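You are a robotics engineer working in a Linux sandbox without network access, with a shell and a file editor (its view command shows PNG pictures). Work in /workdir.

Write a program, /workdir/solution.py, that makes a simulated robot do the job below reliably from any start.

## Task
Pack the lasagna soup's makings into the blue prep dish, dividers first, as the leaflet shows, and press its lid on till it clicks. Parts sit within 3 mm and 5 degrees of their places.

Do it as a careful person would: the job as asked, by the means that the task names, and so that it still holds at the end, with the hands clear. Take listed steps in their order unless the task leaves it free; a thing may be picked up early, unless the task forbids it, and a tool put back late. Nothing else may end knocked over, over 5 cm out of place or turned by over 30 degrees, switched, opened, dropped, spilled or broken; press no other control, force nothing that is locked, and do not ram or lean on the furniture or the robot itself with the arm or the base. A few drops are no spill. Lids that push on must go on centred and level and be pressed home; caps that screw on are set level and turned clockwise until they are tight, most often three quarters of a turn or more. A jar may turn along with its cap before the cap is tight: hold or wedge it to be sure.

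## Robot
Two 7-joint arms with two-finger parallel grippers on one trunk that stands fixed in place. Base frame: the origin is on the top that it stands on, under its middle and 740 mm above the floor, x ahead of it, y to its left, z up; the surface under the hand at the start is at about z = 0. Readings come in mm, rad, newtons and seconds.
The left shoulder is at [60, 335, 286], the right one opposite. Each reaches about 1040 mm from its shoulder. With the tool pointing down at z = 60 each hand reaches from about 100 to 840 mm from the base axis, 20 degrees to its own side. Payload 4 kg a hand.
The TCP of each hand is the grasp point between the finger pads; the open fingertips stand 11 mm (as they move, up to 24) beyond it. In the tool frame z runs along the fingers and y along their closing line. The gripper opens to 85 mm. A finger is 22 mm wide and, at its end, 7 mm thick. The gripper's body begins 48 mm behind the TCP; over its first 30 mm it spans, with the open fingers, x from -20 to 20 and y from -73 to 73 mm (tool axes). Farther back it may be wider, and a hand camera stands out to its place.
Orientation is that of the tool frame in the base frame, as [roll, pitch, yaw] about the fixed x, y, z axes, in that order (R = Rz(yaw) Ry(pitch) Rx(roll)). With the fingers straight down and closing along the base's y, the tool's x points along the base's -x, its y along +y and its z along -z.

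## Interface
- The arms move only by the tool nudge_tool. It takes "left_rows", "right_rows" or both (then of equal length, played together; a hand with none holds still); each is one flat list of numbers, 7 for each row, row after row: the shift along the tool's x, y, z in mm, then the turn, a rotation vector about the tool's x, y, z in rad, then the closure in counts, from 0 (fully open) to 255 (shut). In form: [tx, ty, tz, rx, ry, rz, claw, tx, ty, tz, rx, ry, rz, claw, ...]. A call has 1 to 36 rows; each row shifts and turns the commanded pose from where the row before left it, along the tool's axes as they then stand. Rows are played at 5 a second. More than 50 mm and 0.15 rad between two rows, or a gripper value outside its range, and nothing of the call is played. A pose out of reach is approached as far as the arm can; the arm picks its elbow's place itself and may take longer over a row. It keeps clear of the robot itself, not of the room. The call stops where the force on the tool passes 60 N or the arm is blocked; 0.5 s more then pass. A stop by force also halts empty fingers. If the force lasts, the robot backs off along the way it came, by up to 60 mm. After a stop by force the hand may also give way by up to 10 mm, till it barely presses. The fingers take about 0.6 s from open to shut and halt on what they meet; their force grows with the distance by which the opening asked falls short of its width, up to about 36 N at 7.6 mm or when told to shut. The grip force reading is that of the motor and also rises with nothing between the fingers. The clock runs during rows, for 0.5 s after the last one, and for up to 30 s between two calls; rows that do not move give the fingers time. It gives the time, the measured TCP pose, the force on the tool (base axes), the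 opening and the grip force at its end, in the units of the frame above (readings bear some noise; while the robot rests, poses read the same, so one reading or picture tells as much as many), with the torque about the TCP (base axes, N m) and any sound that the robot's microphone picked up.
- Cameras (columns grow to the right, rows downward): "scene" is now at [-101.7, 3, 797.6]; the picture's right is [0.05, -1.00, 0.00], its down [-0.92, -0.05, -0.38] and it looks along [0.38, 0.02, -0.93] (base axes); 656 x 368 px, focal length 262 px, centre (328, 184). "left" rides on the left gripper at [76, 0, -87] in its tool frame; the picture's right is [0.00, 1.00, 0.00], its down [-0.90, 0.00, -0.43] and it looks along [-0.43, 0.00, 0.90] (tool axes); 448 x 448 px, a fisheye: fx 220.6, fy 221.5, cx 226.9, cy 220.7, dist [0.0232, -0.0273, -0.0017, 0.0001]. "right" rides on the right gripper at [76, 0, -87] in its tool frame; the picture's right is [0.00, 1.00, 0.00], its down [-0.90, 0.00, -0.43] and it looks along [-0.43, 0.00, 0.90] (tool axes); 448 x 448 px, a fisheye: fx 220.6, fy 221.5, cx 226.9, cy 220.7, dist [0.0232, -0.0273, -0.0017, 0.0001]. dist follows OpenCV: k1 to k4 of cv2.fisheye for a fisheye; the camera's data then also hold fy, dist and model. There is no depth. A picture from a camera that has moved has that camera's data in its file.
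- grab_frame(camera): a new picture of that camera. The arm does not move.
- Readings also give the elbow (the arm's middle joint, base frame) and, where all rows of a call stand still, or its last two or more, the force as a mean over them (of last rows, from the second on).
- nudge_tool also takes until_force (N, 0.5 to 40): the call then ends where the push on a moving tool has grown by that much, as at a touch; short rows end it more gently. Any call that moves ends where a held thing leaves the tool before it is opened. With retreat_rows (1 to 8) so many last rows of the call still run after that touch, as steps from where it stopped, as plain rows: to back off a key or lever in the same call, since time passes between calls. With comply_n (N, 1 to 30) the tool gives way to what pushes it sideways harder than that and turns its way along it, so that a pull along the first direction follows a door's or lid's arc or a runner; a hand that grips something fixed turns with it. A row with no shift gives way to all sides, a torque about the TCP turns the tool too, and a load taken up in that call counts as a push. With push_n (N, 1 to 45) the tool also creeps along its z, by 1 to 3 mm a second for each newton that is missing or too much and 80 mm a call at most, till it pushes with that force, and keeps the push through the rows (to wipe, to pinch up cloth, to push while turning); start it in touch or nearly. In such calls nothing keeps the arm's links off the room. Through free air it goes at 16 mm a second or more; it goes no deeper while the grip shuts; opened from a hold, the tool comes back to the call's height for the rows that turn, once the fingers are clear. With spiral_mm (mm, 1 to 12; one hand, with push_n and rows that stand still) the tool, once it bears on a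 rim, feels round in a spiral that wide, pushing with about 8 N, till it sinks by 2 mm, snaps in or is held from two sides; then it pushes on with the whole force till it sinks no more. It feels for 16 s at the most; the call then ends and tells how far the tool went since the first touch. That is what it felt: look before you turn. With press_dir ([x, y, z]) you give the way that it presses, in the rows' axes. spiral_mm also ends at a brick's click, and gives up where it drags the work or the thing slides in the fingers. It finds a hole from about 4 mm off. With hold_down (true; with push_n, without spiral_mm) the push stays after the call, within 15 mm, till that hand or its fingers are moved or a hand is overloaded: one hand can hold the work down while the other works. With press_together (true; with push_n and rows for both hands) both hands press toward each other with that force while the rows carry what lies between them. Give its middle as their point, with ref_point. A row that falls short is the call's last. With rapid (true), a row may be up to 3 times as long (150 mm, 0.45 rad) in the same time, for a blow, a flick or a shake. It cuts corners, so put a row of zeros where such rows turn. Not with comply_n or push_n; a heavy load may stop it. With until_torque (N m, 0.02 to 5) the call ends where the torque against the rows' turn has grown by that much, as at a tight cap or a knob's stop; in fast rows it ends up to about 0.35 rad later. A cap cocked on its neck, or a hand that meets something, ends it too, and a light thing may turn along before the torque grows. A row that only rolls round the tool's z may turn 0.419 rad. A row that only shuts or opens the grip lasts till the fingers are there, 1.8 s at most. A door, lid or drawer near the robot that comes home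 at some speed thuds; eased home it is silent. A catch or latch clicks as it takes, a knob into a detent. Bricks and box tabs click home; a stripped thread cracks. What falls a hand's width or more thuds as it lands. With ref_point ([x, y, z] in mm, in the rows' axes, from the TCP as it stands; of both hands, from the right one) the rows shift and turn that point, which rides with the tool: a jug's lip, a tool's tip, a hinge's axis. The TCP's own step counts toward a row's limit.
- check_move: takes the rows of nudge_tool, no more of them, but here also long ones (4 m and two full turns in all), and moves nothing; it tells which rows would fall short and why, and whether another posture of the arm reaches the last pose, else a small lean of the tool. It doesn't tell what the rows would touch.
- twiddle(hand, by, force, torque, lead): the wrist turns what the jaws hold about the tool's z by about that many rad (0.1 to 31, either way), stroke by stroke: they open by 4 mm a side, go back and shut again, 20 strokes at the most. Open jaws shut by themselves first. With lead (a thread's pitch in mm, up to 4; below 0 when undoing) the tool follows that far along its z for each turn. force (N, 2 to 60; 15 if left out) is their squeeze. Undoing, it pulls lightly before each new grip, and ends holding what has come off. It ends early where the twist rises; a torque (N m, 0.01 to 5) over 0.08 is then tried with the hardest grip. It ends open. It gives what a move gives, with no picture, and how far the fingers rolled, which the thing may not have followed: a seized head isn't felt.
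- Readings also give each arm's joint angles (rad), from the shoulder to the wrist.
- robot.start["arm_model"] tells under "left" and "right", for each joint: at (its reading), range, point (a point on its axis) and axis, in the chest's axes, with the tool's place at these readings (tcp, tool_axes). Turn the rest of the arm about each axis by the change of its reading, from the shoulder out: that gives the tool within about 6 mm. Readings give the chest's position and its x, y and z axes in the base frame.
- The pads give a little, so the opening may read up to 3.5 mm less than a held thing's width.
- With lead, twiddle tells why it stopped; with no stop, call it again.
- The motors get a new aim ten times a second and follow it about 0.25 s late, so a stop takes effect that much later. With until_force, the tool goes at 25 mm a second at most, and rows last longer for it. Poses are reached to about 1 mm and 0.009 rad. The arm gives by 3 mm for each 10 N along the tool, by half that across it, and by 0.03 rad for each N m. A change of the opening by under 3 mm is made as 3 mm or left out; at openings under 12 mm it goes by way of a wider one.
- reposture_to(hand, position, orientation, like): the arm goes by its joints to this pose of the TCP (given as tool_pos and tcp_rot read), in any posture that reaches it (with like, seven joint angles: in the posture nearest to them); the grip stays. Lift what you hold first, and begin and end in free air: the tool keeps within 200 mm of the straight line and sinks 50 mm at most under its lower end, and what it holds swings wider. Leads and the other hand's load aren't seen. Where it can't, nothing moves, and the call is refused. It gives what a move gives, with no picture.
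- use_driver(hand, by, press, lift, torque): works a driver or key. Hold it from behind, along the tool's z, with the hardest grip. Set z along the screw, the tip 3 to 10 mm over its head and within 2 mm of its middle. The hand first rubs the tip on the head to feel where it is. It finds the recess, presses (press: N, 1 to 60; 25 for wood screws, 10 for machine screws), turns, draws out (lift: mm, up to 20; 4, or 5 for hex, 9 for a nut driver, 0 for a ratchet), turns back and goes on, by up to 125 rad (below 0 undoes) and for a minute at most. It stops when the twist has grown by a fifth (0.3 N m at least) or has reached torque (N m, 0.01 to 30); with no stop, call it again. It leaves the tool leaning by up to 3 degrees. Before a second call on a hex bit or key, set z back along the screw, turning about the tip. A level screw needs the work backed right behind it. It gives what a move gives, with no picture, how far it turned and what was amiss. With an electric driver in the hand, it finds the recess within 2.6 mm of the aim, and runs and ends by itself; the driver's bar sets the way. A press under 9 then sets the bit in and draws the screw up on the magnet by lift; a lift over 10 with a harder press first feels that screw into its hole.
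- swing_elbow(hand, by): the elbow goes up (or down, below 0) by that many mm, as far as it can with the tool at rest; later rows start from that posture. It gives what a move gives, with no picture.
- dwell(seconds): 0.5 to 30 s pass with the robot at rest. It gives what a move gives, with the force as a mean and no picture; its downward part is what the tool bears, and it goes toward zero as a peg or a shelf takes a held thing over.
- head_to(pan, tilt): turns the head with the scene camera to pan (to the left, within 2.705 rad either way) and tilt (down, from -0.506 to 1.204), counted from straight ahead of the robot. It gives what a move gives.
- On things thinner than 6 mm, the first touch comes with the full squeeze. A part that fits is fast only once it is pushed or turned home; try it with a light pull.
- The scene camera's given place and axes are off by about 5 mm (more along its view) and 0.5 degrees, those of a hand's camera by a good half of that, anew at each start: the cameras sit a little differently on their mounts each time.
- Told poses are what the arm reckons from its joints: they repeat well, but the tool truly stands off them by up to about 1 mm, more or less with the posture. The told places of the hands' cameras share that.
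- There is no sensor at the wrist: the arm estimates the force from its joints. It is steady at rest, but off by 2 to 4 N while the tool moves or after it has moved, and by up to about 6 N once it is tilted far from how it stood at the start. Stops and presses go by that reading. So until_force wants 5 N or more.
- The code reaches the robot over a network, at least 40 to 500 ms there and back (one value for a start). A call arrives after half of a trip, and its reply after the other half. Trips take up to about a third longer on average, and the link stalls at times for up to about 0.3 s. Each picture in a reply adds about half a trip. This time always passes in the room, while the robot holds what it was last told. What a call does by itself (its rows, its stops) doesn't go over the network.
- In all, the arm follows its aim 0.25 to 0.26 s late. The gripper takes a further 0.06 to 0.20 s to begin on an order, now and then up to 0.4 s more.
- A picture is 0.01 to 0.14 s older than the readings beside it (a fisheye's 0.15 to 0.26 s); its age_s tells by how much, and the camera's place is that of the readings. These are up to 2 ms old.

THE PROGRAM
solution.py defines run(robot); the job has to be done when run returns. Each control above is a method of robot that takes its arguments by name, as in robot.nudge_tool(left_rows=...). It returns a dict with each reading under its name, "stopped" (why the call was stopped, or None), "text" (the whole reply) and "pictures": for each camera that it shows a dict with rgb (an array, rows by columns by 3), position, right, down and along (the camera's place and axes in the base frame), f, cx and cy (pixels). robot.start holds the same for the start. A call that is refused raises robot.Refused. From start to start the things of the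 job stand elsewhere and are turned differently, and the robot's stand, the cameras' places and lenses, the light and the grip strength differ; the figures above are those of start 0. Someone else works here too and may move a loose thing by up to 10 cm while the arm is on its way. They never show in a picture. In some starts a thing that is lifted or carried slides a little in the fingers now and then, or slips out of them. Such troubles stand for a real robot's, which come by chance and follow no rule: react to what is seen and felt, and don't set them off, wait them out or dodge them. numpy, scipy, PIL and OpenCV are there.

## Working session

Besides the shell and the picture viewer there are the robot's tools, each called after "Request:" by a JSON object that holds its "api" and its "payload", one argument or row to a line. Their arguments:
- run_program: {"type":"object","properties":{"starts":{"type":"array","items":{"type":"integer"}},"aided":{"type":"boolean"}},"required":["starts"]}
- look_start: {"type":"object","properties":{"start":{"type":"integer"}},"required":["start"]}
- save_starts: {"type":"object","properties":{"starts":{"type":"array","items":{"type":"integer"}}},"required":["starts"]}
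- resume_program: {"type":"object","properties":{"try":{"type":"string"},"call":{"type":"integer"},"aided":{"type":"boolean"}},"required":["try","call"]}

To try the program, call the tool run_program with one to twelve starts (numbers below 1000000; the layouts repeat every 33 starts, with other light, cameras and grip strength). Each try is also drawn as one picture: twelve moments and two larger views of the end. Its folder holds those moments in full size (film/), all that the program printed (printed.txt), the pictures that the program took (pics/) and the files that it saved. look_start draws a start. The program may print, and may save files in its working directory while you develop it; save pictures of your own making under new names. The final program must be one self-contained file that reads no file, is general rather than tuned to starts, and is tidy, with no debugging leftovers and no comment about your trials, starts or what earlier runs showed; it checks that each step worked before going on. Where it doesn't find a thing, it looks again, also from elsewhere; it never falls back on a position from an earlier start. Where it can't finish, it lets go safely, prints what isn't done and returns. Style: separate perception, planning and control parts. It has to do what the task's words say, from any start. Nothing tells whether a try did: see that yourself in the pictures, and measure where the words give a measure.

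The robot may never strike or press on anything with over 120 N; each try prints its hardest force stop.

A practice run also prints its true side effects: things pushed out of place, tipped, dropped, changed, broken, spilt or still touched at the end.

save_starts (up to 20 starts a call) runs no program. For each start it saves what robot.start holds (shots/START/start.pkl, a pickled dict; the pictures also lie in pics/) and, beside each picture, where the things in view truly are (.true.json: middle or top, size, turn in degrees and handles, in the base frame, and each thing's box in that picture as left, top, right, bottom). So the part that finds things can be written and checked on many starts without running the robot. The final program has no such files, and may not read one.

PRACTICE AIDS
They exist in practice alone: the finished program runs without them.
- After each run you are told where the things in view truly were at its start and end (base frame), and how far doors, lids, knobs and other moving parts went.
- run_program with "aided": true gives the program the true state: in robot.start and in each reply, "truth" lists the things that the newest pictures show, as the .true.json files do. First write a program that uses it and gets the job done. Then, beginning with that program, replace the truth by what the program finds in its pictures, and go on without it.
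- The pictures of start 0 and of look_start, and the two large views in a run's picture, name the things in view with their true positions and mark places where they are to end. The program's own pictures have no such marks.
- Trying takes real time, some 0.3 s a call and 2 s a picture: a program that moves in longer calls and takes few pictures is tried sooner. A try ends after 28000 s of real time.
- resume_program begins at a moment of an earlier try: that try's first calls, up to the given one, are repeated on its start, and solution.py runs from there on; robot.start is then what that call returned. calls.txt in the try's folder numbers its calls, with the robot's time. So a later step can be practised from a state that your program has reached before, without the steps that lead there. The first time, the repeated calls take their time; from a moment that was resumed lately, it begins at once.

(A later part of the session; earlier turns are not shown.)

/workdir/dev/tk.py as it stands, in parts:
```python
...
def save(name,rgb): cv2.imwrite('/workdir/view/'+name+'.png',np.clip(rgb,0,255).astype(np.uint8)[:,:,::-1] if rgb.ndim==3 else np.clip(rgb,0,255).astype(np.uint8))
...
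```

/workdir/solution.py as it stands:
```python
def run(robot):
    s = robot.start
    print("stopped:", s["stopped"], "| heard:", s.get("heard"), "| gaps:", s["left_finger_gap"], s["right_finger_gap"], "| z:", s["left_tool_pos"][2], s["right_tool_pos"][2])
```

Request:
{"api": "resume_program", "payload": {
  "try": "066_start621",
  "call": 101
}}

```text
start 621: the program ran to its end; ended at 167 s after 0 calls; force stops 0; side effects: none; picture: runs/071_start621/film.png
truly, at the start (base frame, mm): prep dish middle [298.0, -17.0, 29.0], turned -79.0 degrees; long divider middle [253.0, -317.0, 30.0], turned -113.0 degrees; short divider middle [209.0, -298.0, 30.0], turned -113.0 degrees; browned sausage middle [315.0, 375.0, 19.0], turned -90.0 degrees; browned sausage middle [365.0, 372.0, 19.0], turned -95.0 degrees; lasagna noodle bundle middle [320.0, 198.0, 13.0], turned -98.0 degrees; onion tub middle [189.0, 351.0, 21.0], turned -126.0 degrees; spinach tub middle [101.0, 21.0, 21.0], turned -133.0 degrees; dish lid middle [436.0, -400.0, 17.0], turned -4.0 degrees; leaflet middle [636.0, 3.0, 133.0], turned -85.0 degrees; divider holder middle [231.0, -307.0, 10.0], turned -113.0 degrees; oblong plate middle [340.0, 373.0, 6.0], turned -93.0 degrees
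truly, at the end (base frame, mm): prep dish middle [299.0, -17.0, 29.0], turned -79.0 degrees; long divider middle [298.0, -18.0, 30.0], turned -79.0 degrees; short divider middle [305.0, -47.0, 30.0], turned -169.0 degrees; browned sausage middle [345.0, 31.0, 20.0], turned -80.0 degrees; browned sausage middle [311.0, 37.0, 20.0], turned -89.0 degrees; lasagna noodle bundle middle [320.0, 198.0, 13.0], turned -98.0 degrees; onion tub middle [189.0, 351.0, 21.0], turned -126.0 degrees; spinach tub middle [101.0, 21.0, 21.0], turned -133.0 degrees; dish lid middle [436.0, -400.0, 17.0], turned -4.0 degrees; leaflet middle [636.0, 3.0, 133.0], turned -85.0 degrees; oblong plate middle [340.0, 373.0, 6.0], turned -93.0 degrees; divider holder middle [231.0, -307.0, 10.0], turned -113.0 degrees
stopped: stopped (left hand): the held thing left the tool; the commanded pose is now the measured one | heard: None | gaps: 20.8 85.3 | z: 136.2 926.0
```

Request:
{"api": "resume_program", "payload": {
  "try": "066_start626",
  "call": 73
}}

```text
start 626: the program ran to its end; ended at 130 s after 0 calls; force stops 0; side effects: none; picture: runs/072_start626/film.png
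truly, at the start (base frame, mm): prep dish middle [327.0, -44.0, 29.0], turned 168.0 degrees; long divider middle [258.0, -347.0, 30.0], turned -100.0 degrees; short divider middle [210.0, -339.0, 30.0], turned -100.0 degrees; browned sausage middle [396.0, 278.0, 19.0], turned -105.0 degrees; browned sausage middle [443.0, 262.0, 19.0], turned -110.0 degrees; lasagna noodle bundle middle [224.0, 195.0, 13.0], turned -5.0 degrees; onion tub middle [90.0, 232.0, 21.0], turned -142.0 degrees; spinach tub middle [147.0, 117.0, 21.0], turned -168.0 degrees; dish lid middle [476.0, -355.0, 17.0], turned -173.0 degrees; oblong plate middle [420.0, 270.0, 6.0], turned -108.0 degrees; leaflet middle [674.0, -17.0, 133.0], turned -82.0 degrees; divider holder middle [234.0, -343.0, 10.0], turned -100.0 degrees
truly, at the end (base frame, mm): prep dish middle [329.0, -44.0, 29.0], turned 168.0 degrees; long divider middle [329.0, -44.0, 30.0], turned 168.0 degrees; short divider middle [300.0, -37.0, 30.0], turned -102.0 degrees; browned sausage middle [445.0, 42.0, 45.0], turned -109.0 degrees; browned sausage middle [443.0, 262.0, 19.0], turned -110.0 degrees; lasagna noodle bundle middle [224.0, 195.0, 13.0], turned -5.0 degrees; onion tub middle [90.0, 232.0, 21.0], turned -142.0 degrees; spinach tub middle [147.0, 117.0, 21.0], turned -168.0 degrees; dish lid middle [476.0, -355.0, 17.0], turned -173.0 degrees; leaflet middle [674.0, -17.0, 133.0], turned -82.0 degrees; oblong plate middle [420.0, 270.0, 6.0], turned -108.0 degrees; divider holder middle [234.0, -343.0, 10.0], turned -100.0 degrees
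stopped: stopped (left hand): the held thing left the tool; the commanded pose is now the measured one | heard: None | gaps: 19.5 85.3 | z: 137.7 925.5
```

Request:
{"api": "resume_program", "payload": {
  "try": "066_start626",
  "call": 191
}}

```text
start 626: the program ran to its end; ended at 328 s after 0 calls; force stops 0; side effects: prep onion is still touched; picture: runs/073_start626/film.png
truly, at the start (base frame, mm): prep dish middle [327.0, -44.0, 29.0], turned 168.0 degrees; long divider middle [258.0, -347.0, 30.0], turned -100.0 degrees; short divider middle [210.0, -339.0, 30.0], turned -100.0 degrees; browned sausage middle [396.0, 278.0, 19.0], turned -105.0 degrees; browned sausage middle [443.0, 262.0, 19.0], turned -110.0 degrees; lasagna noodle bundle middle [224.0, 195.0, 13.0], turned -5.0 degrees; onion tub middle [90.0, 232.0, 21.0], turned -142.0 degrees; spinach tub middle [147.0, 117.0, 21.0], turned -168.0 degrees; dish lid middle [476.0, -355.0, 17.0], turned -173.0 degrees; oblong plate middle [420.0, 270.0, 6.0], turned -108.0 degrees; leaflet middle [674.0, -17.0, 133.0], turned -82.0 degrees; divider holder middle [234.0, -343.0, 10.0], turned -100.0 degrees
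truly, at the end (base frame, mm): prep dish middle [329.0, -44.0, 29.0], turned 168.0 degrees; long divider middle [329.0, -44.0, 30.0], turned 168.0 degrees; short divider middle [300.0, -37.0, 30.0], turned -102.0 degrees; browned sausage middle [353.0, -103.0, 20.0], turned 168.0 degrees; browned sausage middle [362.0, -73.0, 20.0], turned 168.0 degrees; lasagna noodle bundle middle [375.0, -15.0, 19.0], turned -12.0 degrees; onion tub middle [254.0, -66.0, 104.0], turned 107.0 degrees; spinach tub middle [147.0, 117.0, 21.0], turned -168.0 degrees; dish lid middle [476.0, -355.0, 17.0], turned -173.0 degrees; divider holder middle [234.0, -343.0, 10.0], turned -100.0 degrees; oblong plate middle [420.0, 270.0, 6.0], turned -108.0 degrees; leaflet middle [674.0, -17.0, 133.0], turned -82.0 degrees
stopped: None | heard: None | gaps: 85.3 54.4 | z: 926.4 134.8
```

Request:
{"api": "resume_program", "payload": {
  "try": "066_start606",
  "call": 75
}}

```text
start 606: the program ran to its end; ended at 145 s after 0 calls; force stops 0; side effects: none; picture: runs/074_start606/film.png
truly, at the start (base frame, mm): prep dish middle [147.0, 74.0, 29.0], turned -87.0 degrees; long divider middle [252.0, -328.0, 30.0], turned -117.0 degrees; short divider middle [209.0, -306.0, 30.0], turned -117.0 degrees; browned sausage middle [438.0, 357.0, 19.0], turned -121.0 degrees; browned sausage middle [480.0, 330.0, 19.0], turned -126.0 degrees; lasagna noodle bundle middle [146.0, 428.0, 13.0], turned 163.0 degrees; onion tub middle [382.0, 76.0, 21.0], turned -4.0 degrees; spinach tub middle [245.0, 259.0, 21.0], turned 109.0 degrees; dish lid middle [481.0, -363.0, 17.0], turned 9.0 degrees; leaflet middle [614.0, 3.0, 133.0], turned -93.0 degrees; oblong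 plate middle [459.0, 343.0, 6.0], turned -124.0 degrees; divider holder middle [230.0, -317.0, 10.0], turned -117.0 degrees
truly, at the end (base frame, mm): prep dish middle [147.0, 72.0, 29.0], turned -87.0 degrees; long divider middle [147.0, 72.0, 30.0], turned -87.0 degrees; short divider middle [149.0, 42.0, 30.0], turned -177.0 degrees; browned sausage middle [438.0, 357.0, 19.0], turned -121.0 degrees; browned sausage middle [474.0, 315.0, 19.0], turned -128.0 degrees; lasagna noodle bundle middle [146.0, 428.0, 13.0], turned 163.0 degrees; onion tub middle [382.0, 76.0, 21.0], turned -4.0 degrees; spinach tub middle [245.0, 259.0, 21.0], turned 109.0 degrees; dish lid middle [481.0, -363.0, 17.0], turned 9.0 degrees; oblong plate middle [459.0, 343.0, 6.0], turned -124.0 degrees; leaflet middle [614.0, 3.0, 133.0], turned -93.0 degrees
stopped: stopped (left hand): the held thing left the tool; the commanded pose is now the measured one | heard: None | gaps: 19.2 85.2 | z: 136.2 926.1
```

```bash
cd /workdir; cp dev/final_tested.py solution.py; cmp solution.py runs/066_start617/solution.py && echo restored; python - <<'E'
import os
from PIL import Image, ImageDraw
tiles=[]
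for s,call in ((617,93),(617,168),(626,191)):
    L=[l.split() for l in open(f'runs/066_start{s}/calls.txt') if l.strip()]
    grabs=[int(l[0]) for l in L if l[3]=='grab_frame']
    pics=sorted(p for p in os.listdir(f'runs/066_start{s}/pics') if p.endswith('.png'))
    print(s,len(grabs),len(pics),pics[:5])
    off=len(pics)-len(grabs)
    k=next(i for i,g in enumerate(grabs) if g>call)
    for j in (k-1,k,k+1):
        im=Image.open(f'runs/066_start{s}/pics/'+pics[j+off]).convert('RGB').resize((400,400))
        ImageDraw.Draw(im).text((4,4),f'{s} call {grabs[j]} {pics[j+off]}',fill='yellow'); tiles.append(im)
M=Image.new('RGB',(1200,1200))
for i,t in enumerate(tiles): M.paste(t,(400*(i%3),400*(i//3)))
M.save('/tmp/after_stops.png')
E
```

```text
restored
617 67 70 ['000_left.png', '000_right.png', '000_scene.png', '005_scene.png', '010_left.png']
617 67 70 ['000_left.png', '000_right.png', '000_scene.png', '005_scene.png', '010_left.png']
626 55 58 ['000_left.png', '000_right.png', '000_scene.png', '007_scene.png', '012_left.png']
```

View /tmp/after_stops.png

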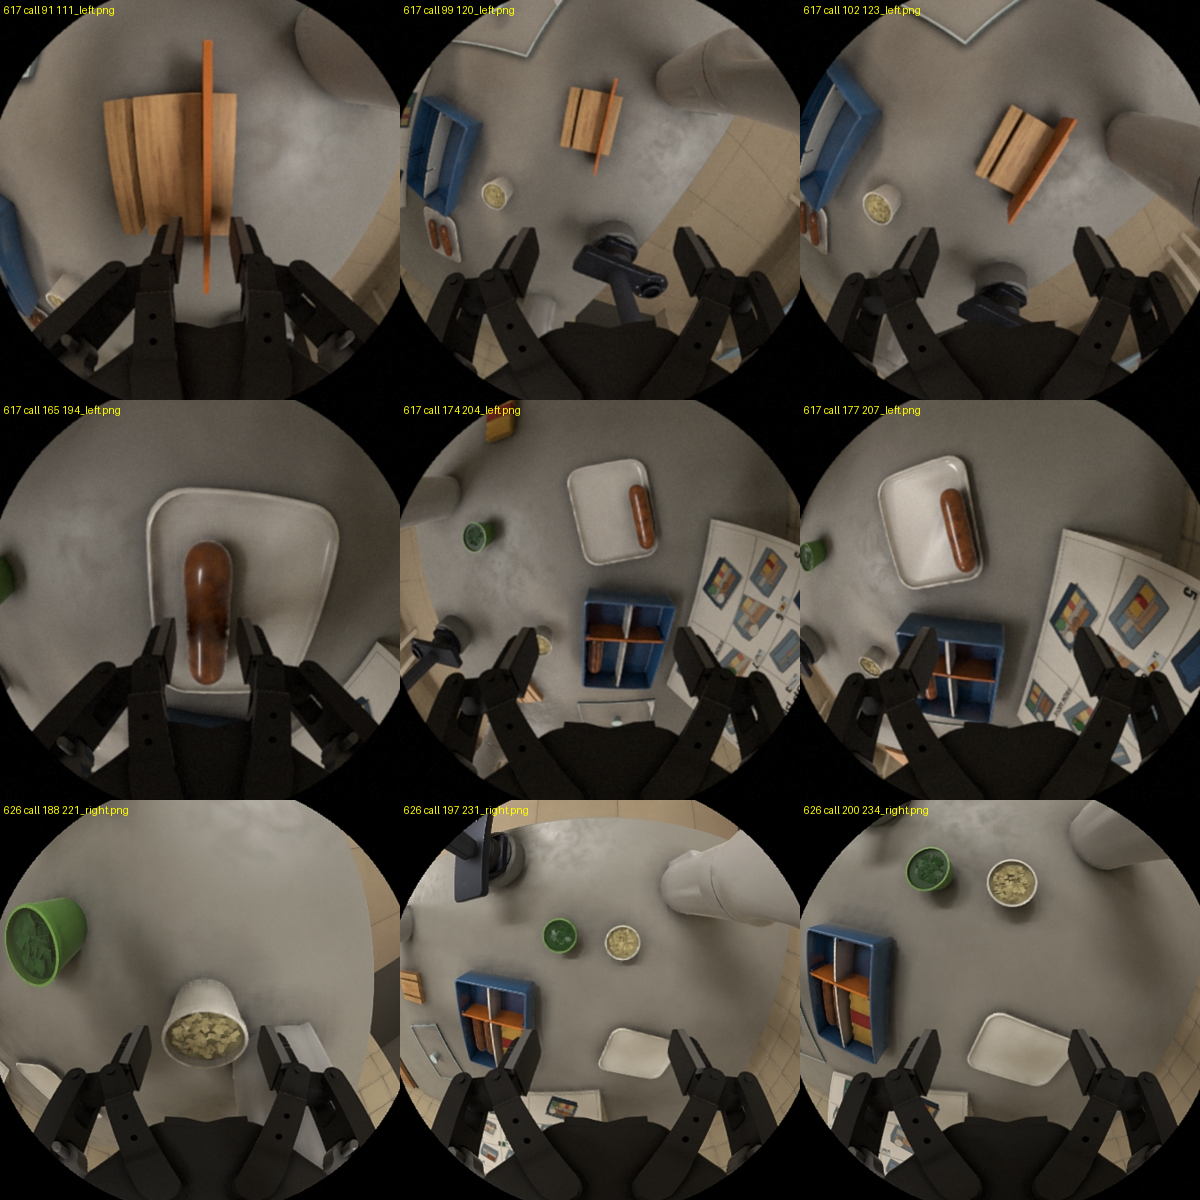

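```bash
cd /workdir; cmp solution.py runs/066_start606/solution.py && echo "solution.py is the file tried in the last 12"; python -m pyflakes solution.py; python -c "import solution; print(callable(solution.run))"
```

```text
solution.py is the file tried in the last 12
True
python3.13: No module named pyflakes
```

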